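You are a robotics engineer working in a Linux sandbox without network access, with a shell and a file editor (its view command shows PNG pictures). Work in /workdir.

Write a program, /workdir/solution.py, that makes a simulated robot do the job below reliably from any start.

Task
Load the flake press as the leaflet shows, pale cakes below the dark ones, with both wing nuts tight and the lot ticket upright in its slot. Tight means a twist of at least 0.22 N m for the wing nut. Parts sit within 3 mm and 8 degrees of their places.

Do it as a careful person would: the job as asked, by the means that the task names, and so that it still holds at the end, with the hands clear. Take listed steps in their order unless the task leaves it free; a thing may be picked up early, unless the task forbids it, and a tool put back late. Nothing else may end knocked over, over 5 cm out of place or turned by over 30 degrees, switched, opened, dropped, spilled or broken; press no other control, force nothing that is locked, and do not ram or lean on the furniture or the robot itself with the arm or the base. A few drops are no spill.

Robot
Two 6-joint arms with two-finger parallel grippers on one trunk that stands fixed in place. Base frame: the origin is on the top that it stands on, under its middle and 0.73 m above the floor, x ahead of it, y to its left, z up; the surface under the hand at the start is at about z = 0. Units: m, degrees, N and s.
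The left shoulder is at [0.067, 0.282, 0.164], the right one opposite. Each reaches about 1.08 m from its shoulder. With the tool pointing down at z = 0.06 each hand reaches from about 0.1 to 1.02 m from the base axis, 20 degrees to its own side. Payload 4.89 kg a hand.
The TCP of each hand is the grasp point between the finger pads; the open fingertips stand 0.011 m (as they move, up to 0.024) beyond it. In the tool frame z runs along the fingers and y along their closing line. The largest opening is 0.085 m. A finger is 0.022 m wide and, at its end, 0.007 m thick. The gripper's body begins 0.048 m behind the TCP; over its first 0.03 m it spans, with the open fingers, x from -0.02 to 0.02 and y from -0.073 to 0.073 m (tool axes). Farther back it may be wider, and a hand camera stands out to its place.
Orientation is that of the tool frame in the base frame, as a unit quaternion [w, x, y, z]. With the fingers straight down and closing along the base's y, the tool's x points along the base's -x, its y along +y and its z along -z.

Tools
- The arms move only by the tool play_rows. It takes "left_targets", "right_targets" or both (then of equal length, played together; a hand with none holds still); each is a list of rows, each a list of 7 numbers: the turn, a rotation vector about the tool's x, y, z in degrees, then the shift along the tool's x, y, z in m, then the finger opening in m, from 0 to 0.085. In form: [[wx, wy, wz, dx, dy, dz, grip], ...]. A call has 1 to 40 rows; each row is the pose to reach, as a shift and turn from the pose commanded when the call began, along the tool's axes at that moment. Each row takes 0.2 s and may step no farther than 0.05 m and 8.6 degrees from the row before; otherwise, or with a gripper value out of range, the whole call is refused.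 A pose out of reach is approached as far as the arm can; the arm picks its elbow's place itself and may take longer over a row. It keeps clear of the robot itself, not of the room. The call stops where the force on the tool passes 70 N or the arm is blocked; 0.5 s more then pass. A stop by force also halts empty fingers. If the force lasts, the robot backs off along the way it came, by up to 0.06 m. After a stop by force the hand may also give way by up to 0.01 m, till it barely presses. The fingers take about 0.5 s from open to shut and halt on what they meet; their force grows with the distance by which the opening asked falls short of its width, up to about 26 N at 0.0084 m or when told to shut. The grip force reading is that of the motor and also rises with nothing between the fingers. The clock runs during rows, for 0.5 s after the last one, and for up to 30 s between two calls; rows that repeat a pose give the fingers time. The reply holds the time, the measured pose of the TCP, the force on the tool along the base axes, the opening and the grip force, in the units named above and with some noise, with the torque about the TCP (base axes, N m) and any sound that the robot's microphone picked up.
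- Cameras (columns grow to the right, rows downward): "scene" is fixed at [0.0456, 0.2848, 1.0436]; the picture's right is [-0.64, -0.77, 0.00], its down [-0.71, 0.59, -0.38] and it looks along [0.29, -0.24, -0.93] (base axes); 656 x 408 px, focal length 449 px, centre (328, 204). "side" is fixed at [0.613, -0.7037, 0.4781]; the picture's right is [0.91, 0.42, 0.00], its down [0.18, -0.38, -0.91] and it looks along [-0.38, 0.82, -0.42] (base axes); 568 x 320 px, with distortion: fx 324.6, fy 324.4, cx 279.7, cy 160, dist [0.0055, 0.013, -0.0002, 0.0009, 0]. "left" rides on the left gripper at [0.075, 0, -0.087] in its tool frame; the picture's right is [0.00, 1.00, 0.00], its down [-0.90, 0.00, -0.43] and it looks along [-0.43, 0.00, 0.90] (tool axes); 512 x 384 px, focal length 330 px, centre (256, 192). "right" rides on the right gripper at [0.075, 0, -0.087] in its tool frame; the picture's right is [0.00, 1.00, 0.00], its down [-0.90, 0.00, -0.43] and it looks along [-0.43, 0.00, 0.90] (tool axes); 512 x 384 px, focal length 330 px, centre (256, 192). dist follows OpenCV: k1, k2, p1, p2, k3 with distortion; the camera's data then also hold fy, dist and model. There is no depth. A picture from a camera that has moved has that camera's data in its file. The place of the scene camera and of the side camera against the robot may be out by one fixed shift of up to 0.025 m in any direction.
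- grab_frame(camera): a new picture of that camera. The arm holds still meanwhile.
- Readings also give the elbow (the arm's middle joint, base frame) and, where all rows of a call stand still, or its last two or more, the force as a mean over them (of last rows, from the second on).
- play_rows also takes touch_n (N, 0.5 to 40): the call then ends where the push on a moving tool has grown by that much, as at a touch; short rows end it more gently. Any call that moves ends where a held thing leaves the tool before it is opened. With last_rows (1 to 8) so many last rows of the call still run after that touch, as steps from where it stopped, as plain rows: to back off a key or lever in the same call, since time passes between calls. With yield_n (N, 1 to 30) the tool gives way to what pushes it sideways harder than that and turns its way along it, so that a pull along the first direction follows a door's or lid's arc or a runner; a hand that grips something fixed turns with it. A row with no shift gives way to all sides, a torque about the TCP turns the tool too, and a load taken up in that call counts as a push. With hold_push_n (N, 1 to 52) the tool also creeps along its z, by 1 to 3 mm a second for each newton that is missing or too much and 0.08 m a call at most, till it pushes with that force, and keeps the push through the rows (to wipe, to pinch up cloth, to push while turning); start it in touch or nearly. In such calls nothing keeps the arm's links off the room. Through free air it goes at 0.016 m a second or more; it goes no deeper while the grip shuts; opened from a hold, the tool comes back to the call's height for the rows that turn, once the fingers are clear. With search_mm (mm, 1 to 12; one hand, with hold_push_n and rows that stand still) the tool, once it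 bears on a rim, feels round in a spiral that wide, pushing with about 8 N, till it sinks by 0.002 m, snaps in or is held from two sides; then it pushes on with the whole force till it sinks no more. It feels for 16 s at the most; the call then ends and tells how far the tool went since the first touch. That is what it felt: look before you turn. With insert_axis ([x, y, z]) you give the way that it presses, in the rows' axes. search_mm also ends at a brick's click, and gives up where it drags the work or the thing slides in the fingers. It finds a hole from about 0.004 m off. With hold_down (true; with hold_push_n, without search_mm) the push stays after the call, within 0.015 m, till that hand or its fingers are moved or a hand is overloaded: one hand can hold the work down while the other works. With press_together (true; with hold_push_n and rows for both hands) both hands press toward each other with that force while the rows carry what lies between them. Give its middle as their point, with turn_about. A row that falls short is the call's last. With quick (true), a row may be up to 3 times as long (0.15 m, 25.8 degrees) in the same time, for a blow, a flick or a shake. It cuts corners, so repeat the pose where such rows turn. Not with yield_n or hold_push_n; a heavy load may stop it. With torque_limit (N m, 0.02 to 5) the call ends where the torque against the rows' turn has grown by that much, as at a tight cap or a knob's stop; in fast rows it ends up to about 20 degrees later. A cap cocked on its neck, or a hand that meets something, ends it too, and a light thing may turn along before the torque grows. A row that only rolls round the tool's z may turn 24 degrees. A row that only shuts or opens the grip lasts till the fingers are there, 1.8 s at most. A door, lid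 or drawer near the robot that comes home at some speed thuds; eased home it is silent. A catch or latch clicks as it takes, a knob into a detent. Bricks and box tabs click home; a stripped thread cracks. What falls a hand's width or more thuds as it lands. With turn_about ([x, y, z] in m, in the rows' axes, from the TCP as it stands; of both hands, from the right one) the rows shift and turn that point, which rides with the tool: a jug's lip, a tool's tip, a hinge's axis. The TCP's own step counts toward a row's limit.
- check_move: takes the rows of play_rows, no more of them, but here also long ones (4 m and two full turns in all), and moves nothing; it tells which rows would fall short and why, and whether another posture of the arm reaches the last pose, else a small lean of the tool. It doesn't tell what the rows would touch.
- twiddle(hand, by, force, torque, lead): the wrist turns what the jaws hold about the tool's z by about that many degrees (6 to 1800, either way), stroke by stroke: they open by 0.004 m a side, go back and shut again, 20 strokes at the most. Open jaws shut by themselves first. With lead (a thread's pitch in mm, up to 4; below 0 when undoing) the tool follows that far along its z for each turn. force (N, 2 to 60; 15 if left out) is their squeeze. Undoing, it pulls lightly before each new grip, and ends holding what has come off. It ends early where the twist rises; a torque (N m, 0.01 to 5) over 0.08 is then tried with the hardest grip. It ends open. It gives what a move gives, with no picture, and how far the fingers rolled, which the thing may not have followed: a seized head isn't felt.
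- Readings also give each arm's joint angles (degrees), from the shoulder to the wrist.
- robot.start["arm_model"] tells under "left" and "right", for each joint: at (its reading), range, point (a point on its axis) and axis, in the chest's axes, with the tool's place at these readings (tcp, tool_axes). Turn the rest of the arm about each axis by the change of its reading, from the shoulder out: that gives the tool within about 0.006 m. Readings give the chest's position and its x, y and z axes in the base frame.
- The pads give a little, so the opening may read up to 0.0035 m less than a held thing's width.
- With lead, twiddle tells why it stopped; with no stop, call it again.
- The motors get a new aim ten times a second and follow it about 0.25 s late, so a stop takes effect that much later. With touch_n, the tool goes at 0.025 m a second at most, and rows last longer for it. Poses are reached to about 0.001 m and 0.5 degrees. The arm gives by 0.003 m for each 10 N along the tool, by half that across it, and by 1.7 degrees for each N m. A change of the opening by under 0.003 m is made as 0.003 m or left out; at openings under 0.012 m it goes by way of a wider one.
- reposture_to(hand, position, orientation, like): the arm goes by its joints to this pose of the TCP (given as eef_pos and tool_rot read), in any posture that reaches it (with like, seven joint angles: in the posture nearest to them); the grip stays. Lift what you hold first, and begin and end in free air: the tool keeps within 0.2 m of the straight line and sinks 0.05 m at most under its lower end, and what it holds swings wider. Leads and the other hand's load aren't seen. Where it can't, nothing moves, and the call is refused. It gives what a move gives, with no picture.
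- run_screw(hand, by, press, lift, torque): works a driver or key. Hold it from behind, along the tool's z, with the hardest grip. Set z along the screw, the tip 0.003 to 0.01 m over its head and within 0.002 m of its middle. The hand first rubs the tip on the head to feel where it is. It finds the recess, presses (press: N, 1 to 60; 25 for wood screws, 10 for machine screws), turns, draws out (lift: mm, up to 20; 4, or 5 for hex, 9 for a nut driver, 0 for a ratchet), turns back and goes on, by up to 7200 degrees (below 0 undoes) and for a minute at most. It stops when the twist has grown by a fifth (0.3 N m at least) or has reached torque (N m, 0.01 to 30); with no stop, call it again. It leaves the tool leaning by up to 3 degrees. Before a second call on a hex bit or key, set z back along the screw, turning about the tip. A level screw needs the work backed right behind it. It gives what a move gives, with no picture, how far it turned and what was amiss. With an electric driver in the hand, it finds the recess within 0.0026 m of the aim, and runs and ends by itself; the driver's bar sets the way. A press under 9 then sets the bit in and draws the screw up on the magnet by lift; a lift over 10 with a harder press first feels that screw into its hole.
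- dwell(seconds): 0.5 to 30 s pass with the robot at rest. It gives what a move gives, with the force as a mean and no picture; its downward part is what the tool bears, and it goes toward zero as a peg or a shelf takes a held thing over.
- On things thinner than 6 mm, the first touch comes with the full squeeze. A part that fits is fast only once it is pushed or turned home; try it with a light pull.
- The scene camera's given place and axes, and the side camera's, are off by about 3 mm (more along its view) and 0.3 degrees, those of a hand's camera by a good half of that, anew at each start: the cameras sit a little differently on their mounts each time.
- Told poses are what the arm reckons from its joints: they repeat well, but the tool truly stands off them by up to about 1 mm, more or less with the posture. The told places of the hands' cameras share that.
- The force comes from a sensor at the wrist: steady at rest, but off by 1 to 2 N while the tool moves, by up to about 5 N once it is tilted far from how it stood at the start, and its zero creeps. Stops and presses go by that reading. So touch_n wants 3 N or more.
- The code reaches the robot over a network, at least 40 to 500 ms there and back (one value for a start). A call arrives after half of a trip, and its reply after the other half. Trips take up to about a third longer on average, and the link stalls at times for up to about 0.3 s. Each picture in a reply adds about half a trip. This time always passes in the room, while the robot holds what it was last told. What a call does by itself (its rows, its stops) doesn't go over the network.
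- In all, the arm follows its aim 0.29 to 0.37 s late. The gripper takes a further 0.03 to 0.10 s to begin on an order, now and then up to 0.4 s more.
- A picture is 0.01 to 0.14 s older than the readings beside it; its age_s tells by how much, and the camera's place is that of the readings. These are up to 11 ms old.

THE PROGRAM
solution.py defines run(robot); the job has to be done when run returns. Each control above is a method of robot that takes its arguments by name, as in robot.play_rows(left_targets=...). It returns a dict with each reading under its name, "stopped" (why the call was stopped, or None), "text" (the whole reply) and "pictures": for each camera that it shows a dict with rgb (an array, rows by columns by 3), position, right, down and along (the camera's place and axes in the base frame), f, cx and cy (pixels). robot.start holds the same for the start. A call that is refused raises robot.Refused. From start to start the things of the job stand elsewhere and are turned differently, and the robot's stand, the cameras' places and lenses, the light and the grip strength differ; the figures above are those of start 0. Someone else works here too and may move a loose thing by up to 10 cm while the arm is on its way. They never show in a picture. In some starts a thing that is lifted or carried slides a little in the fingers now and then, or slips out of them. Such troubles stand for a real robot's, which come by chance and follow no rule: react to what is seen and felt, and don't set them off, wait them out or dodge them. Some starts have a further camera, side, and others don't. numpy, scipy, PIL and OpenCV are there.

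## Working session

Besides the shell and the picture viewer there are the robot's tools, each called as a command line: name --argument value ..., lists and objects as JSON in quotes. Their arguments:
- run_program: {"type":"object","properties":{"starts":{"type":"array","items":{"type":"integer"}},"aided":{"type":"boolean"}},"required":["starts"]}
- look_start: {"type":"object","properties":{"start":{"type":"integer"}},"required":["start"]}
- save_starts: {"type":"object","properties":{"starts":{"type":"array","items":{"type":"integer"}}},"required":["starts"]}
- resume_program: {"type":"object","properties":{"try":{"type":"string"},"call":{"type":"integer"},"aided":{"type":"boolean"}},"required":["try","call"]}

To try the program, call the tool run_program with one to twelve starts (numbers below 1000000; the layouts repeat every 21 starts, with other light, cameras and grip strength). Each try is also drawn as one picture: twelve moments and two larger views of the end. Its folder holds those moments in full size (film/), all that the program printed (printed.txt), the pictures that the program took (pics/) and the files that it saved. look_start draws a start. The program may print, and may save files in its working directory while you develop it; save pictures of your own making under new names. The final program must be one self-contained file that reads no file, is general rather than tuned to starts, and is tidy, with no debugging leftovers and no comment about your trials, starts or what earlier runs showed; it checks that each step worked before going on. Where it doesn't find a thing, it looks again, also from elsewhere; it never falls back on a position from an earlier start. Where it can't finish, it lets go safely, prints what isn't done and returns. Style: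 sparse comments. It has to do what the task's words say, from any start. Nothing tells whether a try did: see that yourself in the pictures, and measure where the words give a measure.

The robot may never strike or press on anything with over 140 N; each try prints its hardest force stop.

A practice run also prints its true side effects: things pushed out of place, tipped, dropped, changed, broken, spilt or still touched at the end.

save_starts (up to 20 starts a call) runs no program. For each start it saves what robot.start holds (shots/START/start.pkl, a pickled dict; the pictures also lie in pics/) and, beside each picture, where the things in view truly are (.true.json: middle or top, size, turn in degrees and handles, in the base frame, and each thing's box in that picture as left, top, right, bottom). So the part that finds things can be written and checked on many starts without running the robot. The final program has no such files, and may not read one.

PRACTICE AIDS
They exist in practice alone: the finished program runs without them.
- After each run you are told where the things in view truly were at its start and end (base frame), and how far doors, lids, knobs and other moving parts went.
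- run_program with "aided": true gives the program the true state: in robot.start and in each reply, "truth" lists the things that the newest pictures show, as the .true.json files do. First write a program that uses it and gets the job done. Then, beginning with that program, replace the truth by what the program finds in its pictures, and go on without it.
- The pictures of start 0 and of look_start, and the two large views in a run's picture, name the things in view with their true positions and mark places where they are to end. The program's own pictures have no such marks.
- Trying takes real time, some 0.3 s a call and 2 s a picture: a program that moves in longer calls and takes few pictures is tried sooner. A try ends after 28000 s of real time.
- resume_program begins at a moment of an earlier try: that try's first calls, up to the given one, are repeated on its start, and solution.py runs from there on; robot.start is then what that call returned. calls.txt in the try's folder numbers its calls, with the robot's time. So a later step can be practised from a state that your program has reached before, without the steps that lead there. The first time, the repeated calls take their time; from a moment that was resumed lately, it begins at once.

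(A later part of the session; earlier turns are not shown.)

```bash
cd /workdir/dev && cat c_find.py d_plan.py
```

```text
# ---------------------------------------------------------------- finding things

CELL = 0.003
CHART = np.moveaxis(np.mgrid[0.02:0.75:CELL, -0.75:0.75:CELL], 0, -1)
BOARD_HALF = np.array([0.114, 0.114])
LEAFLET = np.array([(x, y, z) for x, z in ((0, 0), (0.193, 0.265), (0.193, 0)) for y in (-0.21, 0.21)])
LOOSE, FLAT = (15, 15, 10, 12, 12, 25), (15, 15, 0.01, 0.01, 0.01, 25)
SURE = 0.45
LEVELS = (0, BOARD_TOP, BOARD_TOP + 9)


def chart(views, colour, z):
    """The bench from above at this height: 1 where it has the colour, -1 where not, 0 where unseen."""
    total, count = 0, 1e-6
    for view in views:
        pixels = view.project(np.dstack([CHART, np.full(CHART.shape[:2], z)]))
        seen = view.sees(pixels)
        total, count = total + seen * (2 * sample(view.tint(colour), pixels) - 1), count + seen
    return (total / count).astype(np.float32)


def find_patch(image, inner, outer, yaws):
    """Where the image is high in the inner rectangle and low in the rest of the outer one: (score, pose)."""
    reach = int(norm(np.abs(outer).max(0)) / CELL) + 1
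    cells = np.moveaxis(np.mgrid[-reach:reach + 1, -reach:reach + 1], 0, -1) * CELL
    best = -np.inf, None
    for yaw in yaws:
        local = cells @ turn(Z, yaw)[:2, :2]
        inside, within = (ramp(np.minimum(local - low, high - local).min(2), -CELL / 2, CELL / 2) for low, high in (inner, outer))
        kernel = inside / inside.sum() - (within - inside) / (within - inside).sum()
        scores = cv2.filter2D(image, -1, kernel, borderType=cv2.BORDER_CONSTANT) / 2
        if scores.max() > best[0]:
            best = scores.max(), shift(*CHART[np.unravel_index(scores.argmax(), scores.shape)]) @ turn(Z, yaw)
    return best


def within(T, half):
    return (np.abs((CHART - T[:2, 3]) @ T[:2, :2]) < half).all(2)


def find_leaflet(views):
    image = chart(views, 'white', 0.004) - chart(views, 'mat', 0)
    score, T = find_patch(image / 2, ((0, -0.21), (0.02, 0.21)), ((-0.02, -0.25), (0.02, 0.25)), range(-20, 21, 2))
    return carry(T, LEAFLET) if score > 0.35 else None


def find_boards(views):
    image = (chart(views, 'wood', BOARD_TOP * MM) - chart(views, 'mat', BOARD_TOP * MM)) / 2
    boards = []
    for _ in range(2):
        score, T = find_patch(image, (-BOARD_HALF, BOARD_HALF), (-BOARD_HALF - 0.012, BOARD_HALF + 0.012), range(-45, 45))
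        if score > 0.35:
            boards.append(T)
            image[within(T, BOARD_HALF)] = -1
    return boards


def find_press(views):
    """The press's pose, but for which of its long sides has the slot."""
    half = PRESS.size[:2] / 2
    score, T = find_patch(chart(views, 'steel', BED_TOP * MM), (-half, half), (-half - 0.02, half + 0.02), range(0, 180, 3))
    return T if score > 0.25 else None


def slot_darkness(press, views, others):
    line = np.linspace((-12, SLOT_Y, SLOT_TOP + 0.5), (12, SLOT_Y, SLOT_TOP + 0.5), 25) * MM
    light = [sample(view.light, view.project(carry(press.T, line))[None])[0][in_sight(press, line, view, others)]
             - np.median(view.light[view.tint('steel') > 0.5]) for view in views]
    return -np.concatenate([*light, [0]]).mean()


def resting(kind):
    """The turns in which a part may come to lie."""
    if kind == 'wing nut':
        ways = [(np.eye(4), 180), (turn(X, 122), 360)] + [(turn(X, 90) @ turn(Z, roll), 360) for roll in (-22, 22)]
    else:
        ways = [(np.eye(4), {'die spring': 1, 'yoke bar': 180, 'lot ticket': 180}.get(kind, 90)), (turn(X, 90), 180)]
    if kind == 'lot ticket':
        ways.append((turn(Y, 90), 180))
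    return [turn(Z, yaw) @ R for R, span in ways for yaw in range(0, span, 10 if kind == 'yoke bar' else 30)]


def right_way_up(part):
    if part.kind != 'wing nut' and part.T[2, 2] < 0:
        part.T = part.T @ turn(X, 180)
    return part


def print_on_top(ticket, views, others):
    """The ticket with its top at the end that bears the print."""
    lead = 0
    for view, face in itertools.product(views, (-2.05, 2.05)):
        shades = []
        for end in (1, -1):
            patch = box(np.linspace(-10, 10, 15), [face], end * np.linspace(11, 21, 11)) * MM
            seen = in_sight(Part(ticket.kind, ticket.T, True), patch, view, others)
            if seen.mean() > 0.7:
                pixels = view.project(carry(ticket.T, patch[seen]))
                shades.append((sample(view.light, pixels[None]).std(), sample(view.tint('yellow'), pixels[None]).mean()))
        if len(shades) == 2 and min(tint for _, tint in shades) > 0.6:
            lead += shades[0][0] - shades[1][0]
    return ticket if lead > -0.03 else ticket.at(ticket.T @ turn(X, 180))


def lies_on(part, other):
    half = part.shape.size / 2
    return box_distance(carry(inv(part.T), other.skin), np.array([[-half, half]])).min() < 0.005


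def settle(part, views, others):
    """Fit the part again as resting on the bench, a board or a pedestal, and level if it nearly is."""
    upward = max((s * axis for axis in part.T[:3, :3].T for s in (1, -1)), key=lambda axis: axis[2])
    slack = 7 if views[0].T[2, 3] > 0.35 else 3.5
    T = part.T
    if angle(upward, Z) < 1.7 * slack:
        T = pose(T[:3, 3], (turn(swing(upward, Z), 1) @ T)[:3, :3])
    levels = LEVELS if part.kind == 'parting plate' else LEVELS[:2]
    drop = min((level * MM - part.at(T).foot for level in levels), key=abs)
    if abs(drop) < slack * MM:
        rested = fit(part.at(shift(z=drop) @ T), views, FLAT, (5, 3, 2, 2), others)
        if rested.score > part.score - 0.1:
            return rested
    propped = abs(drop) < slack * MM or any(lies_on(part, other) for other in others)
    part.score -= 0.1 if propped else 0.25
    return part


def recognise(kinds, view, pixels, views, others, floor):
    """The part that best explains what this view shows at one of these pixels."""
    views = [v for v in views if v.sees(v.project(view.point(pixels[0], 0.02)))]
    reach = 8 if view.T[2, 3] > 0.35 else 14
    guesses = []
    for kind, pixel in itertools.product(kinds, pixels):
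        ground = floor(view.point(pixel, 0.02)[None])[0]
        tries = [Part(kind, pose(view.point(pixel, ground - Part(kind, R).foot)) @ R) for R in resting(kind)]
        tries = [fit(part, [view], FLAT, (reach, reach * 0.6), others) for part in tries]
        guesses += sorted(tries, key=lambda part: -part.score)[:7 if kind == 'wing nut' else 3]
    best = max(part.score for part in guesses)
    guesses = [fit(part, views, LOOSE, (reach, reach * 0.7, 5, 4, 3, 2, 2), others) for part in guesses if part.score > best - 0.3]
    guesses = [right_way_up(part) for part in guesses if -0.008 < part.foot < 0.14]
    guesses = [settle(part, views, others) for part in guesses]
    return max(guesses, key=lambda part: part.score + 0.04 * part.upright, default=None)


def blobs(view, mask):
    """Patches of a mask that are the size of a part or two: (rank, pixels at their middle, the patch)."""
    count, labels, stats, middles = cv2.connectedComponentsWithStats(mask)
    hidden = cv2.dilate(np.pad(view.blind, 1, constant_values=1), np.ones((7, 7), np.uint8))[1:-1, 1:-1]
    depth = cv2.distanceTransform(mask, cv2.DIST_L2, 3)
    for i in range(1, count):
        area = stats[i, cv2.CC_STAT_AREA] * (view.T[2, 3] / view.f) ** 2
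        if 0.00009 < area < 0.013 and stats[i, cv2.CC_STAT_AREA] > 20:
            patch = labels == i
            thickest = np.array(np.unravel_index((depth * patch).argmax(), mask.shape)[::-1], float)
            yield area * (0.3 if hidden[patch].any() else 1), [middles[i]] + [thickest] * int(norm(thickest - middles[i]) > 8), patch


def cloth(view):
    """Where a view from above shows more blue in one piece than two springs would."""
    blue = cv2.morphologyEx((view.tint('blue') > 0.5).astype(np.uint8), cv2.MORPH_CLOSE, np.ones((11, 11), np.uint8))
    _, labels, stats, _ = cv2.connectedComponentsWithStats(blue)
    large = stats[:, cv2.CC_STAT_AREA] * (view.T[2, 3] / view.f) ** 2 > 0.003
    return cv2.dilate(blue * large[labels], np.ones((9, 9), np.uint8))


def find_parts(views, kinds, known, floor):
    """All parts of these kinds that the views show besides the known ones."""
    found = []
    for colour in dict.fromkeys(COLOURS[kind] for kind in kinds):
        masks = [cv2.morphologyEx((view.tint(colour) > 0.5).astype(np.uint8), cv2.MORPH_CLOSE, np.ones((3, 3), np.uint8))
                 * (1 - view.blind) for view in views]
        fresh = [part for part in known if part.colour == colour]
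        for _ in range(30):
            for (view, mask), part in itertools.product(zip(views, masks), fresh):
                mask &= 1 - view.cover(part.solids, 3)
            spots = [(*blob, view, mask) for view, mask in zip(views, masks) for blob in blobs(view, mask)
                     if on_bench(view.point(blob[1][0], 0.02))]
            if not spots:
                break
            _, pixels, patch, view, mask = max(spots, key=lambda spot: spot[0])
            part = recognise([k for k in kinds if COLOURS[k] == colour], view, pixels, views, known + found, floor)
            fresh = [part] if part and part.score > SURE and not any(overlap(part, p) for p in known + found) else []
            found += fresh
            if not fresh:
                mask[patch] = 0
    return sorted(found, key=lambda part: -part.score)


def on_bench(point):
    return 0.04 < point[0] < 0.66 and abs(point[1]) < 0.64


def overlap(part, other):
    return other.kind != 'press' and (np.abs(carry(inv(other.T), part.T[:3, 3])) < other.shape.size / 2).all()


def stand_under(part):
    """Points of the pedestal or the holder that a plate or the ticket is laid out on."""
    if part.kind == 'parting plate' and part.foot > (BOARD_TOP + 5) * MM:
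        half, top = (13, 13), part.foot
    elif part.kind == 'lot ticket' and part.upright:
        half, top = (19, 8), part.foot + 0.012
    else:
        return []
    grid = box(*(np.linspace(-h, h, 10) for h in half), [0]) * MM
    return carry(shift(*part.T[:2, 3], top) @ turn(Z, heading(part.T[:3, 0])), grid)


# ---------------------------------------------------------------- planning

STACK = ('pale cake', 'parting plate', 'dark cake', 'follower block', 'yoke bar', 'die spring', 'wing nut')
ON_STUD = ('die spring', 'wing nut')
DEPTHS = {  # how far below a part's middle the fingertips go, best first, in mm
    'pale cake': (5, 3, 1, -1, -3), 'dark cake': (6, 4, 2, 0, -2), 'parting plate': (5, 3.5, 2, 1.4),
    'follower block': (7, 3, -1, -4, -7), 'yoke bar': (4, 2.5, 1), 'die spring': (7, 4, 0, -4),
    'wing nut': (9, 8, 7, 6, 5, 4), 'lot ticket': (-15,),
}
LOWEST_TIPS = {'pale cake': 25, 'lot ticket': GUIDE_TOP + 1.5}  # any lower, and the fingers would come down on the guides
AS_IT_LAY = 200  # the cost of setting a part down without standing it up
Grasp = namedtuple('Grasp', 'cost T width opening')
Plan = namedtuple('Plan', 'cost goal end')


class Obstacles:
    def __init__(self, groups, boards):
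        self.points = np.vstack([points for points, _ in groups])
        self.margins = np.concatenate([np.full(len(points), margin) for points, margin in groups])
        self.boards = boards

    def floor(self, points):
        over = [(np.abs(carry(inv(T), points)[:, :2]) < BOARD_HALF + 0.003).all(1) for T in self.boards]
        return BOARD_TOP * MM * np.any([np.zeros(len(points)), *over], axis=0)


def seat(kind, end):
    """Where a part belongs, in the press's frame."""
    height = SHAPES[kind].size[2] / 2 + BED_TOP * MM
    if kind == 'lot ticket':
        return shift(0, SLOT_Y * MM, height)
    x = 0 if kind == 'yoke bar' else STUD_X if kind in ON_STUD else POCKET_X
    return shift(end * x * MM, 0, height + sum(SHAPES[k].size[2] for k in STACK[:STACK.index(kind)]))


def stances(kind):
    """The turns of a part that leave it standing as it should."""
    step = 15 if kind in ON_STUD else 180 if kind in ('yoke bar', 'lot ticket') else 90
    flips = (0,) if kind in ('wing nut', 'lot ticket') else (0, 180)
    return [turn(Z, yaw) @ turn(X, flip) for flip in flips for yaw in range(0, 360, step)]


def closing_lines(part):
    x, y, z = part.T[:3, :3].T
    if part.kind in ON_STUD and not part.upright:
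        level = unit(np.cross(z, Z))
        return [level, -level]
    if part.kind == 'die spring':
        return [np.cos(a) * x + np.sin(a) * y for a in np.radians(np.arange(0, 360, 15))]
    lines = [y] if part.kind in ('yoke bar', 'wing nut', 'lot ticket') and part.upright else [x, y, z]
    return [s * c for c in lines for s in (1, -1) if abs(c[2]) < 0.5]


def grasps(hand, part, obstacles):
    """All the ways in which this hand can take the part where it lies, best first."""
    found = []
    corners = carry(part.T, part.shape.corners)
    for closing in closing_lines(part):
        width = np.ptp(corners @ closing)
        if width > 0.07:
            continue
        up = part.T[:3, 2] if part.upright else unit(Z - closing * closing[2])
        centre, depths = part.T[:3, 3], np.array(DEPTHS[part.kind]) * MM
        if not part.upright and part.kind == 'wing nut' and width > 0.03:  # by its wing tips
            centre = carry(part.T, 0.0058 * Z) - 0.015 * abs(part.T[2, 0]) * Z
        if not part.upright:
            deepest = min(((centre - corners) @ up).max() - 0.9 * MM, 0.009)
            depths = deepest - (np.array([0, 0.5]) if deepest < 0.004 else np.arange(5)) * MM
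        pointed = part.kind in ON_STUD or part.kind == 'lot ticket' and width > 0.01
        square = pose(centre, np.column_stack([np.cross(closing, -up), closing, -up]))
        if part.kind == 'yoke bar':
            square = square @ shift(x=0.018)  # brings one of its holes under the camera
        for pitch in (0, 5, -5, 12, -12, 20, -20, 27, -27, 34, -34, 41, -41, 48, -48):
            aimed = square @ turn(Y, pitch)
            lean = angle(aimed[:3, 2], -Z)
            if lean > 52 or abs(pitch) > 20 and part.kind == 'yoke bar':
                continue
            aside = pointed * 0.008 * min(1, abs(pitch) / 30)  # brings the pads' lower corners to a small contact
            for (i, depth), spare in itertools.product(enumerate(depths), (0.016, 0.008)):
                bite = (depth - (0.011 - aside) * abs(np.sin(np.radians(pitch)))) / np.cos(np.radians(pitch))
                T = aimed @ shift(x=aside * np.sign(pitch), z=bite - fingertip(width))
                if hand.posture(T)[0] < 0:
                    break
                if hand.room(T, obstacles, width) < 0:
                    continue
                room = min(hand.room(T @ shift(z=-back), obstacles, width + spare) for back in (0.045, 0.025, 0.01, 0))
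                if room > 0:
                    cost = 0.3 * lean + abs(pitch) + 4 * i + 6 * (spare < 0.01) + 4 * max(0, 2 - room / MM)
                    found.append(Grasp(cost + 0.01 * abs(hand.posture(T)[1]), T, width, width + spare))
                    break
    return sorted(found, key=lambda grasp: grasp.cost)


def fitting(hand, load, width, press, ends, obstacles, bound=np.inf):
    """The best way to bring a part, held like this, to its seat."""
    best = None
    kind = load.kind
    limit = 3 if kind == 'wing nut' else 6 if kind in STACK[:3] else 21
    for end, stance in itertools.product(ends, stances(kind)):
        goal = press @ seat(kind, end) @ stance
        tips = carry(goal @ inv(load.T), hand_corners(width)[:2])[..., 2].min()
        goal = shift(z=max(0, LOWEST_TIPS.get(kind, 0) * MM - tips)) @ goal
        T = goal @ inv(load.T)
        lean = angle(T[:3, 2], -Z)
        if lean > limit or kind not in ON_STUD and abs(T[:3, 1] @ press[:3, 1]) < 0.9:
            continue
        roll = hand.posture(T)[1]
        cost = lean + (0.05 * abs(roll - 150) if kind == 'wing nut' else 0.02 * abs(roll)) + 0.5 * max(0, abs(roll) - 160)
        if cost < bound:
            room = min(hand.room(shift(z=up) @ T, obstacles, width + spare_in_press(kind))
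                       for up in (0, 0.015, 0.03, hover_height(goal, kind)))
            cost += 4 * max(0, 3 - room / MM)
            if room > 0 and cost < bound:
                best, bound = Plan(cost, goal, end), cost
    return best


def spare_in_press(kind):
    return 0 if kind == 'lot ticket' else 0.008


def hover_height(goal, kind):
    return STUD_TOP * MM + 0.018 - Part(kind, goal).foot


class Ground:
    """The bare stretches of the mat and of the boards."""

    def __init__(self, bare, obstacles):
        bare = bare.astype(np.uint8)
        for T in obstacles.boards:
            bare[within(T, BOARD_HALF + 0.004) & ~within(T, BOARD_HALF - 0.004)] = 0
        bare[self.cells(obstacles.points)] = 0
        self.clear = cv2.distanceTransform(bare, cv2.DIST_L2, 5) * CELL
        self.obstacles = obstacles

    @staticmethod
    def cells(points):
        return tuple(((points[:, :2] - CHART[0, 0]) / CELL).round().astype(int).clip(0, np.array(CHART.shape[:2]) - 1).T)

    def spots(self, hand, part):
        """Roomy places near the part, where this hand can reach straight down."""
        places = CHART[::3, ::3].reshape(-1, 2)
        clear = self.clear[::3, ::3].ravel()
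        worth = np.minimum(clear, 0.06 + 0.03 * (part.kind == 'yoke bar')) - 0.1 * norm(places - part.T[:2, 3], axis=1)
        spots = []
        for i in np.argsort(-worth):
            if clear[i] < np.sort(part.shape.size)[1] / 2 + 0.012 or any(norm(places[i] - p[:2]) < 0.04 for p in spots):
                continue
            spot = np.append(places[i], self.obstacles.floor(np.append(places[i], 0)[None]))
            if part.upright and not part.held and norm(places[i] - part.T[:2, 3]) < 0.03:
                continue
            if all(hand.room(pointing(spot + 0.026 * Z, yaw), self.obstacles, 0.06) > 0.003 for yaw in (-90, -45, 0, 45, 90)):
                spots.append(spot)
                if len(spots) == 8:
                    break
        return spots


def stagings(hand, load, width, was_up, spots, ground, bound=np.inf):
    """Ways to set a held part down, best first: upright, or so that it tips upright, or else as it lay."""
    tips_back = {'wing nut': 44, 'die spring': 12}.get(load.kind, 0)
    x, _, z = load.T[:3, :3].T
    others = {'wing nut': [], 'lot ticket': [(100, x, 0), (100, -x, 0)]}.get(load.kind, [(0, -z, tips_back)])
    ways = []
    for price, up, slack in [(0, z, tips_back), *others, (AS_IT_LAY, was_up, 0)]:
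        ideal = wrap(180 - np.degrees(np.arctan2(up[0], up[2])))
        for pitch in {np.clip(ideal, -limit, limit) for limit in (50, 56, 62, 68)}:
            if abs(up[1]) < 0.3 and abs(ideal - pitch) <= slack:
                ways += [(price + abs(ideal - pitch) + 0.2 * abs(pitch) + rank + 0.01 * abs(yaw), spot, yaw, pitch)
                         for rank, spot in enumerate(spots) for yaw in range(-180, 180, 30)]
    for cost, spot, yaw, pitch in sorted(ways, key=lambda way: way[0]):
        if cost >= bound:
            break
        R = pose(R=(pointing((0, 0, 0), yaw, pitch) @ load.T)[:3, :3])
        part = load.at(pose(spot - load.at(R).foot * Z) @ R)
        drop = max(0, spot[2] + 1.2 * MM - carry(part.T @ inv(load.T), hand_corners(width)[:2])[..., 2].min())
        T = shift(z=drop) @ part.T @ inv(load.T)
        if drop < 0.005 and abs(hand.posture(T)[1]) < 160 and ground.clear[ground.cells(part.skin)].min() > 0.008 and all(
                hand.room(A, ground.obstacles, width + 0.012) > 0 for A in (T, T @ shift(z=-0.045), shift(z=0.03) @ T)):
            yield Plan(cost, T @ load.T, None)


def best_grasp(part, options, finish):
    """Of these grasps, the one that goes best with what is to follow, with the cost of both."""
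    best, bound = None, np.inf
    for grasp in options:
        plan = grasp.cost < bound and finish(part.at(inv(grasp.T) @ part.T), grasp, bound - grasp.cost)
        if plan:
            bound = grasp.cost + plan.cost
            best = grasp._replace(cost=bound)
    return best
```

```bash
cd /workdir/dev && cat e_job.py
```

```text
# ---------------------------------------------------------------- the job

ENDS = {kind: (0,) if kind in ('yoke bar', 'lot ticket') else (-1, 1) for kind in STACK + ('lot ticket',)}
OVERHEAD = turn(Z, 90) @ turn(X, 180) @ inv(CAMERA)
LOOKOUTS = ((0.40, 0.34), (0.40, 0.10), (0.31, 0.16), (0.31, 0.42))
VIEWPOINTS = ((0, 25), (-80, -5), (0, -5), (80, -5), (-45, 55), (45, 55), (0, 55), (-45, 25), (-90, 55), (0, 40), (-45, 40))
NEAR = (6, 6, 0.01, 0.01, 0.01, 8)
PITCH = 0.00125
THREAD, RUN_DOWN = 2230, 1980  # degrees from a stud's top to the nut's seat, and how many of them run free
SNUG, TIGHT = 0.15, 0.36
MOST_SETBACKS, MOST_MOVES = 12, 60  # without progress


class Job:
    def __init__(self, robot):
        self.hands = [Hand(robot, side) for side in ('left', 'right')]
        self.troubles = Setback, robot.Refused
        self.active, self.located_by, self.just_located = self.hands[0], None, False
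        self.leaflet = self.press = self.bare = None
        self.boards, self.loose, self.stands, self.doubted = [], [], [], []
        self.seated = {}
        self.nut_holds = {}
        self.tight = False

    # what is where

    @property
    def assembly(self):
        return [Part(kind, self.press.T @ T) for (kind, _), T in self.seated.items()]

    def besides(self, part=None):
        return [other for other in (self.press, *self.assembly, *self.loose) if other is not part]

    def open_ends(self, kind):
        return [end for end in ENDS[kind] if (kind, end) not in self.seated]

    def obstacles(self, skip=None):
        groups = [(np.zeros((1, 3)), 0)] + [(points, MM) for points in self.stands]
        groups += [(part.skin, 2 * MM) for part in self.loose if part is not skip]
        if self.press:
            groups += [(part.skin, 0.3 * MM) for part in (self.press, *self.assembly)]
        if self.leaflet is not None:
            low, high = (np.linspace(*edge, 60) for edge in self.leaflet[:4].reshape(2, 2, 3))
            groups.append((np.linspace(low, high, 40).reshape(-1, 3), 0.01))
        return Obstacles(groups, self.boards)

    def travel(self, hand, goal, then=()):
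        arrived = hand.go(goal, self.obstacles(), then)
        self.check_hold(hand)
        if not arrived:
            raise Setback('the hand did not get to where it was going')

    def take_over(self, hand):
        if self.active is not hand:
            self.travel(self.active, self.active.home)
        self.active = hand

    def survey(self, wide):
        views = []
        for hand in sorted(self.hands, key=lambda hand: hand is not self.active):
            self.take_over(hand)
            views += [hand.look() for x, y in LOOKOUTS[:4 if wide else 2]
                      if hand.go(shift(x, y * hand.sign, 0.48) @ OVERHEAD, self.obstacles())]
        if self.leaflet is None:
            self.leaflet = find_leaflet(views)
        for view in views:
            view.blind |= cloth(view) | view.cover([self.leaflet] * (self.leaflet is not None), 4)
        if len(self.boards) < 2:
            self.boards = find_boards(views)
        self.spot_press(views)
        self.check_seats(self.locate_press(self.active))
        wanted = {kind: len(self.open_ends(kind)) - sum(bool(h.load) and h.load.kind == kind for h in self.hands) for kind in ENDS}
        found = find_parts(views, [kind for kind in ENDS if wanted[kind]], [self.press, *self.assembly], self.obstacles().floor)
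        found.sort(key=lambda part: sum(other.kind == part.kind and apart(other.T, part.T) < 0.015 for other in self.doubted))
        self.loose = [part for kind in ENDS for part in [p for p in found if p.kind == kind][:wanted[kind]]]
        self.stands = self.stands or [points for points in map(stand_under, self.loose) if len(points)]
        for view in views:
            hidden = view.cover([solid for part in self.loose for solid in part.solids], 4)
            view.maps['bare'] = np.max([view.tint('mat'), view.tint('wood'), hidden], axis=0)
        self.bare = (chart(views, 'bare', 0.005) > 0.1) & within(shift(0.33, 0), (0.2, 0.56))
        log('survey', [(p.kind, p.T, p.score) for p in self.loose])

    def spot_press(self, views):
        if self.press and match(self.press, views, self.assembly) > 0.4:
            return
        T = find_press(views)
        if T is None:
            raise Setback('the press is not in sight')
        if self.press and T[:3, 0] @ self.press.T[:3, 0] < 0:
            T = T @ turn(Z, 180)
        self.press, self.located_by = fit(Part('press', T), views, FLAT, (6, 4, 3, 2)), None

    def locate_press(self, hand):
        """Measure the press from three sides with this hand's camera, which also tells how that camera sits."""
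        self.located_by = None
        above = (*self.press.T[:2, 3], 0.23 if hand.load else 0.19)
        views = [hand.look() for yaw in (-100, 0, 100) if hand.go(pointing(above, yaw - 30 * hand.sign), self.obstacles())]
        others = self.besides(self.press)
        sides = [fit(self.press.at(self.press.T @ turn(Z, yaw)), views, FLAT, (12, 8, 6, 4, 3), others) for yaw in (0, 180)]
        press = sides[0] if self.seated else max(sides, key=lambda side: slot_darkness(side, views, others))
        press = fit(press, views, FLAT, (4, 3, 3, 2, 2, 1.5), others, calibrate=None if hand.calibrated else hand)
        log('press', hand.side, len(views), press.T, press.score, untwist(hand.mount) * (1000, 1000, 1000, 57, 57, 57))
        if len(views) < 2 or press.score < 0.4:
            raise Setback('the press is not where it was seen')
        self.press, self.located_by, self.just_located, hand.calibrated = press, hand, True, True
        return views

    def shows_seated(self, views, kind, end):
        part = Part(kind, self.press.T @ seat(kind, end))
        others = [other for other in self.besides() if apart(other.T, part.T) > MM]
        seen = fit(part, views, (3, 3, 1, 3, 3, 5) if len(views) == 1 else (4, 4, 4, 8, 8, 8), (8, 5, 3, 2, 2), others)
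        log('  seated?', kind, end, (seen.T - part.T)[:3, 3] * 1000, turned(seen.T, part.T), seen.score)
        return seen.score > 0.25 and apart(seen.T, part.T) < 0.003 and angle(seen.T[:3, 2], Z) < 8

    def check_seats(self, views):
        """A part that left the fingers over the press may have fallen into place."""
        kind = self.next_step()
        if kind in ENDS and kind != 'wing nut':
            for end in self.open_ends(kind):
                if self.shows_seated(views, kind, end):
                    self.seated[kind, end] = seat(kind, end)

    def press_in_place(self, view):
        others = self.besides(self.press)
        seen = fit(self.press, [view], (0.7, 0.7, 0.01, 0.01, 0.01, 0.4), (3, 2), others)
        log('  press check', edge_share(seen, view, others, least=50))
        trusted, self.just_located = self.just_located, False
        return trusted or edge_share(seen, view, others, least=50) > 0.25

    def inspect(self, hand, part):
        """Measure a loose part from close by."""
        self.doubted.append(part)
        views, others = [], self.besides(part)
        for yaw, pitch in VIEWPOINTS:
            R = pointing((0, 0, 0), yaw * hand.sign, pitch)
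            T = pose(part.T[:3, 3] - carry(R @ CAMERA, (0, -0.012, 0.26 if part.kind == 'yoke bar' else 0.2))) @ R
            eye = (T @ CAMERA)[:3, 3]
            if len(views) < 3 and all(angle(eye - part.T[:3, 3], v.T[:3, 3] - part.T[:3, 3]) > 25 for v in views):
                if hand.room(T, self.obstacles()) > 0.005 and hand.go(T, self.obstacles()):
                    views.append(hand.look())
        if len(views) < 2:
            raise Setback(f'the {part.kind} cannot be seen from close by')
        seen = settle(right_way_up(fit(part, views, LOOSE, (14, 10, 7, 5, 4, 3, 2, 2), others)), views, others)
        if seen.score < SURE or seen.T[2, 2] < 0.99:
            other = recognise([part.kind], views[0], [views[0].project(part.T[:3, 3])], views, others, self.obstacles().floor)
            seen = other if other and other.score > seen.score + 0.02 else seen
        log('  inspect', len(views), seen.T, seen.score)
        if seen.score < 0.4:
            raise Setback(f'the {part.kind} is not where it was seen')
        self.doubted.pop()
        part.T, part.measured = (print_on_top(seen, views, others) if part.kind == 'lot ticket' else seen).T, True
        if part.kind == 'lot ticket': log('  top', part.T[:3, 2])  # dev

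    # taking a part

    def grasp_for(self, hand, part, kind):
        """A grasp that leads to the part's seat, if its turn has come, or else to a better place on the bench."""
        obstacles = self.obstacles(part)
        options = grasps(hand, part, obstacles)
        ends = self.open_ends(kind) if part.kind == kind else []
        direct = best_grasp(part, options, lambda load, grasp, bound: fitting(
            hand, load, grasp.width, self.press.T, ends, obstacles, bound))
        if direct or not options:
            return direct
        ground = Ground(self.bare, obstacles)
        spots = ground.spots(hand, part)
        return best_grasp(part, options, lambda load, grasp, bound: next(stagings(
            hand, load, grasp.width, grasp.T[2, :3], spots, ground, bound), None))

    def choose(self, kind):
        """The hand and the part to go for: one of this kind, or else one that lies in its way."""
        wanted = sorted((part for part in self.loose if part.kind == kind), key=lambda part: -norm(part.T[:2, 3]))
        if not wanted:
            raise Setback(f'no {kind} is in sight')
        neighbours = [part for part in self.loose if part.kind != kind and apart(part.T, wanted[0].T) < 0.12]
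        for part in wanted + sorted(neighbours, key=lambda part: apart(part.T, wanted[0].T)):
            for hand in sorted(self.hands, key=lambda hand: -hand.sign * part.T[1, 3]):
                if not part.measured or self.grasp_for(hand, part, kind):
                    return hand, part
        raise Setback(f'no hand can take the {kind}')

    def fetch(self, kind):
        hand, part = self.choose(kind)
        self.take_over(hand)
        if self.located_by is not hand:
            self.locate_press(hand)
        self.inspect(hand, part)
        grasp = self.grasp_for(hand, part, kind)
        if not grasp:
            return
        log('  grasp', grasp.cost, grasp.T, grasp.width)
        hand.grip = grasp.opening
        self.travel(hand, grasp.T @ shift(z=-0.045), [grasp.T])
        seen = fit(part, [hand.look()], NEAR, (12, 8, 5, 3, 2, 2), self.besides(part))
        log('  pre-grasp', (seen.T - part.T)[:3, 3] * 1000, turned(seen.T, part.T), seen.score)
        if seen.score < 0.3 or apart(seen.T, part.T) > 0.003:
            raise Setback(f'the {part.kind} has been moved')
        hand.move(grasp.T, 0.004, touch_n=5)
        if apart(hand.T, grasp.T) > 0.0025:
            raise Setback(f'the fingers met something on their way to the {part.kind}')
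        hand.set_grip(0)
        log('  gripped', hand.gap, hand.reply[hand.side + '_grip_force'], (hand.T - grasp.T)[:3, 3] * 1000)
        if not -0.0035 < hand.gap - grasp.width < 0.003 or hand.gap < 0.002:
            raise Setback(f'the fingers missed the {part.kind}')
        held = inv(grasp.T) @ part.T
        held[[0, 2], 3] = (inv(hand.T) @ part.T)[[0, 2], 3]
        hand.load, hand.width, hand.taken_at = Part(part.kind, held, True), hand.gap, part.T
        self.loose.remove(part)
        lifted = shift(z=0.03) @ hand.aim
        hand.move(lifted if hand.posture(lifted)[0] >= 0 else hand.aim @ shift(z=-0.035))

    def check_hold(self, hand):
        if hand.lost_load:
            raise Setback(f'the {hand.load.kind} has slipped out of the fingers')

    def measure_hold(self, hand, view):
        """See whether the part has slid along the fingers or turned between them; True if it hasn't."""
        thought = hand.load.at(hand.T @ hand.load.T)
        if thought.kind == 'lot ticket' and hand.width < 0.01:
            return True  # it shows only its edge
        pads = hand.T @ shift(z=fingertip(hand.width) - 0.005)
        across = 0.001 if thought.kind in ON_STUD else 1  # one picture doesn't tell a small part's distance
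        guesses = [thought.at(pads @ shift(z=slide * MM) @ turn(Y, tilt) @ inv(pads) @ thought.T)
                   for slide in (0, 2.5, 5, 8) for tilt in (0, -5, 5, -10, 10)]
        guesses.append(fit(thought, [view], (8 * across, 0.3, 8, 0.3, 12, 0.3), (30, 20, 12, 8, 5), frame=pads))
        guesses = [fit(guess, [view], (across, 0.7, 1, 0.3, 2, 0.3), (3, 3, 2), frame=pads) for guess in guesses]
        merits = np.array([edge_share(guess, view) + guess.score for guess in guesses])
        held = inv(hand.T) @ guesses[0 if merits[0] > merits.max() - 0.08 else merits.argmax()].T
        held[1, 3] = hand.load.T[1, 3]
        before, after = view.project(thought.skin), view.project(thought.at(hand.T @ held).skin)
        strayed = np.percentile(norm(after - before, axis=1)[view.sees(before, True)], 90)
        log('  hold', untwist(held @ inv(hand.load.T))[3:] * 57.3, (held - hand.load.T)[:3, 3] * 1000, (merits[0], merits.max()), strayed)
        if strayed >= 5:
            hand.load.T = held
        elif thought.kind == 'yoke bar':
            hand.load.T[0, 3] = held[0, 3]
        return strayed < 5

    # putting it in

    def deliver(self, hand, kind):
        self.check_hold(hand)
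        if self.located_by is not hand:
            self.locate_press(hand)
        load, obstacles = hand.load, self.obstacles()
        plan = load.kind == kind and fitting(hand, load, hand.width, self.press.T, self.open_ends(kind), obstacles)
        if not plan:
            return self.set_down(hand)
        T = plan.goal @ inv(load.T)
        self.travel(hand, shift(z=hover_height(plan.goal, kind)) @ T, [T])
        view = hand.look()
        if not self.press_in_place(view):
            self.located_by = None
        if self.measure_hold(hand, view) and self.located_by:
            self.insert(hand, plan)

    def place_for(self, hand):
        """Where to set the load down: so that it stands, or else so that the next grasp can stand it up."""
        load, ground = hand.load, Ground(self.bare, self.obstacles())
        was_up = (hand.taken_at @ inv(load.T))[2, :3]
        spots = ground.spots(hand, load.at(hand.T @ load.T))
        tried = []
        for plan in itertools.islice(stagings(hand, load, hand.width, was_up, spots, ground), 30):
            follow_up = plan if plan.cost < AS_IT_LAY else self.grasp_for(hand, Part(load.kind, plan.goal), load.kind)
            if follow_up and follow_up.cost < AS_IT_LAY:
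                return plan
            tried.append(plan)
        return tried[0] if tried else Plan(0, hand.taken_at, None)

    def set_down(self, hand):
        load, plan = hand.load, self.place_for(hand)
        T = plan.goal @ inv(load.T)
        log('  staging', plan.cost, plan.goal, T)
        self.travel(hand, shift(z=0.03) @ T, [T])
        if not self.measure_hold(hand, hand.look()):
            return
        self.lower(hand, T, 5)
        log('  down', (hand.T - T)[:3, 3] * 1000)
        if hand.T[2, 3] > T[2, 3] + 0.008:
            raise Setback(f'something lies where the {load.kind} was to be set down')
        part = right_way_up(Part(load.kind, plan.goal))
        hand.release(0.012)
        self.loose.append(part)
        hand.move(hand.aim @ shift(z=-0.045))

    def lower(self, hand, T, push, beyond=0.003):
        """Bring the load down to its first touch, the last bit slowly; how far above this tool pose it stopped."""
        if hand.move(shift(z=0.003) @ T, 0.004, touch_n=push):
            hand.move(shift(z=-beyond) @ T, MM, touch_n=3)
        self.check_hold(hand)
        return hand.T[2, 3] - T[2, 3]

    def insert(self, hand, plan):
        kind = hand.load.kind
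        goal = shift(z=RUN_DOWN / 360 * PITCH * (kind == 'wing nut')) @ plan.goal
        T = goal @ inv(hand.load.T)
        rim = (STUD_TOP if kind in STACK[4:] else SLOT_TOP if kind == 'lot ticket' else GUIDE_TOP) * MM - Part(kind, goal).foot
        home = np.clip(rim - 0.003, 0.0015, 0.012)  # a part that has slid in the fingers lands early
        beyond = 0.003 * (kind not in LOWEST_TIPS)
        hand.move(shift(z=hand.aim[2, 3] - T[2, 3]) @ T)
        above = self.lower(hand, T, 5 if kind in ('wing nut', 'lot ticket') else 8, beyond)
        log('  lowered', above * 1000, rim * 1000, hand.force, (hand.T - T)[:2, 3] * 1000)
        for _ in range(1 if kind == 'wing nut' else 2):
            if above < min(home, 0.003):
                break
            if above > rim - 0.003 or kind in STACK[4:] and above > home:  # a stud's thread ends in a step
                hand.play([hand.aim] * 2, hold_push_n=8, search_mm=4)
                log('  search', [l for l in hand.reply['text'].split('\n') if 'first touch' in l])
            T[:2, 3] = hand.T[:2, 3]
            above = self.lower(hand, T, 12, beyond)
            log('  again', above * 1000, hand.force)
        if above >= home and kind != 'wing nut':
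            raise Setback(f'the {kind} does not go home')
        if kind == 'wing nut':
            self.run_down(hand, plan.end)
        elif kind == 'lot ticket':
            hand.move(pose(-0.8 * MM * self.press.T[:3, 1]) @ hand.aim)
        hand.release(0.008)
        stance = right_way_up(Part(kind, inv(self.press.T) @ plan.goal)).T
        stance[:3, 3] = seat(kind, plan.end)[:3, 3]
        hand.move(shift(z=0.185 - hand.aim[2, 3]) @ hand.aim, 0.02)
        if kind != 'wing nut':
            views = self.locate_press(hand) if kind == 'lot ticket' else [hand.look()]
            if not self.shows_seated(views, kind, plan.end):
                raise Setback(f'the {kind} does not show in its place')
        self.seated[kind, plan.end] = stance

    # the wing nuts

    def run_down(self, hand, end):
        """Start the nut on its thread and turn it down to just above its spring."""
        home = self.press.T @ seat('wing nut', end)
        axis = shift(*(inv(hand.T) @ home)[:2, 3])
        start = hand.roll_left
        for _ in range(2):
            angles = np.arange(8, max(9, min(153, hand.roll_left - 8)), 8)
            hand.play([hand.aim @ axis @ turn(Z, a) @ inv(axis) for a in angles], hold_push_n=5, torque_limit=0.3)
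        self.check_hold(hand)
        on_thread, done = hand.aim, start - hand.roll_left
        hand.move(shift(z=0.007) @ on_thread, MM, touch_n=4)
        log('  thread', done, on_thread[2, 3], hand.T[2, 3])
        if hand.T[2, 3] > on_thread[2, 3] + 0.003:
            raise Setback('the wing nut did not take the thread')
        hand.move(on_thread)
        hand.release(0.032)
        height = (THREAD - done) / 360 * PITCH + 0.017
        hand.move(pointing(home[:3, 3] + height * Z, heading(hand.aim[:3, 1]) - 90))
        while done < RUN_DOWN - 5:
            hand.take_new_hold(180)
            stroke = min(180, RUN_DOWN - done, hand.roll_left)
            done += stroke
            if not hand.roll(stroke, stroke / 360 * PITCH, torque_limit=0.2):
                break
        log('  run down', done, hand.T, hand.torque)
        hand.set_grip(0.05)
        self.nut_holds[end] = inv(self.press.T) @ hand.aim

    def tighten(self, hand, end, target, most):
        """Turn a nut on until it takes this twist: whether it did, and how far the hand turned for it."""
        T = self.press.T @ self.nut_holds[end] @ turn(Z, -15)
        if hand.posture(T)[1] < -20 or hand.posture(T)[0] < 0:
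            T = T @ turn(Z, -180)
        hand.grip = 0.05
        self.travel(hand, shift(z=0.04) @ T, [T])
        if not self.press_in_place(hand.look()):
            self.located_by = None
            raise Setback('the press has moved')
        hand.move(T, 0.004, touch_n=5)
        if apart(hand.T, T) > 0.003:
            raise Setback('the fingers met something on their way to the wing nut')
        hand.set_grip(0.05)
        zero = hand.torque[2]
        hand.set_grip(0)
        if hand.gap < 0.014:
            raise Setback('the fingers missed the wing nut')
        peak = travel = 0
        twists = []  # dev
        while peak < target and travel < most:
            if hand.roll_left < 12:
                hand.take_new_hold(190)
            step = 4 if travel < 32 or peak > SNUG else 10
            hand.roll(step, step / 360 * PITCH, pace=5)
            peak, travel = max(peak, hand.torque[2] - zero), travel + step
            twists.append(round(hand.torque[2] - zero, 2))  # dev
        log('  tighten', end, travel, twists, hand.gap)
        hand.set_grip(0.05)
        self.nut_holds[end] = inv(self.press.T) @ hand.aim
        hand.move(shift(z=0.04) @ hand.aim)
        return peak >= target, travel

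    def tighten_both(self):
        """Snug one nut, then take turns until one is found still tight after the other was tightened."""
        hand = self.active
        if self.located_by is not hand:
            self.locate_press(hand)
        first, last = self.nut_holds
        self.tighten(hand, last, SNUG, 200)
        other_tight = False
        for end in (first, last) * 3:
            tight, travel = self.tighten(hand, end, TIGHT, 500)
            if tight and other_tight and travel <= 40:
                self.tight, self.located_by = True, None
                return
            other_tight = tight
        raise Setback('a wing nut does not come tight')

    # the whole

    def next_step(self):
        kind = next((kind for kind in ENDS if self.open_ends(kind)), None)
        return 'tightening' if kind in ('lot ticket', None) and not self.tight else kind

    def advance(self, step):
        holder = next((hand for hand in self.hands if hand.load), None)
        log('==', step, holder and holder.load.kind)
        if holder:
            self.take_over(holder)
            self.deliver(holder, step)
        elif step == 'tightening':
            self.tighten_both()
        else:
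            self.fetch(step)

    def get_clear(self):
        hand = self.active
        if hand.lost_load:
            hand.load = None
        if not hand.load and hand.aim[2, 3] < 0.17:
            hand.set_grip(max(hand.grip, hand.gap + 0.008))
            hand.move(hand.aim @ shift(z=-0.04))
        hand.move(shift(z=max(0.01, 0.19 - hand.aim[2, 3])) @ hand.aim, 0.02)

    def attempt(self, action, *arguments):
        try:
            action(*arguments)
        except self.troubles as trouble:
            print(f'Setback: {trouble}.')
            self.get_clear()
            return False
        return True

    def work(self):
        for hand in self.hands:
            hand.move(hand.home)
        setbacks, moves, surveyed, best = 0, 0, False, 0
        while (step := self.next_step()) and setbacks < MOST_SETBACKS and moves < MOST_MOVES:
            if surveyed:
                surveyed = self.attempt(self.advance, step)
            else:
                surveyed = self.attempt(self.survey, setbacks > 1)
            setbacks, moves = setbacks + (not surveyed), moves + 1
            if len(self.seated) + self.tight > best:
                setbacks, moves, best = 0, 0, len(self.seated) + self.tight

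    def withdraw(self):
        for hand in self.hands:
            for _ in range(3):
                if hand.load:
                    self.attempt(self.set_down, hand)
        self.attempt(self.travel, self.active, self.active.home)

    def undone(self):
        missing = [f'{len(self.open_ends(kind))} x {kind} not in place' for kind in ENDS if self.open_ends(kind)]
        return missing + ['wing nuts not tight'] * (not self.tight)


def run(robot):
    job = Job(robot)
    job.work()
    job.withdraw()
    print('Not done: ' + ', '.join(job.undone()) if job.undone() else 'The press is loaded.')
```

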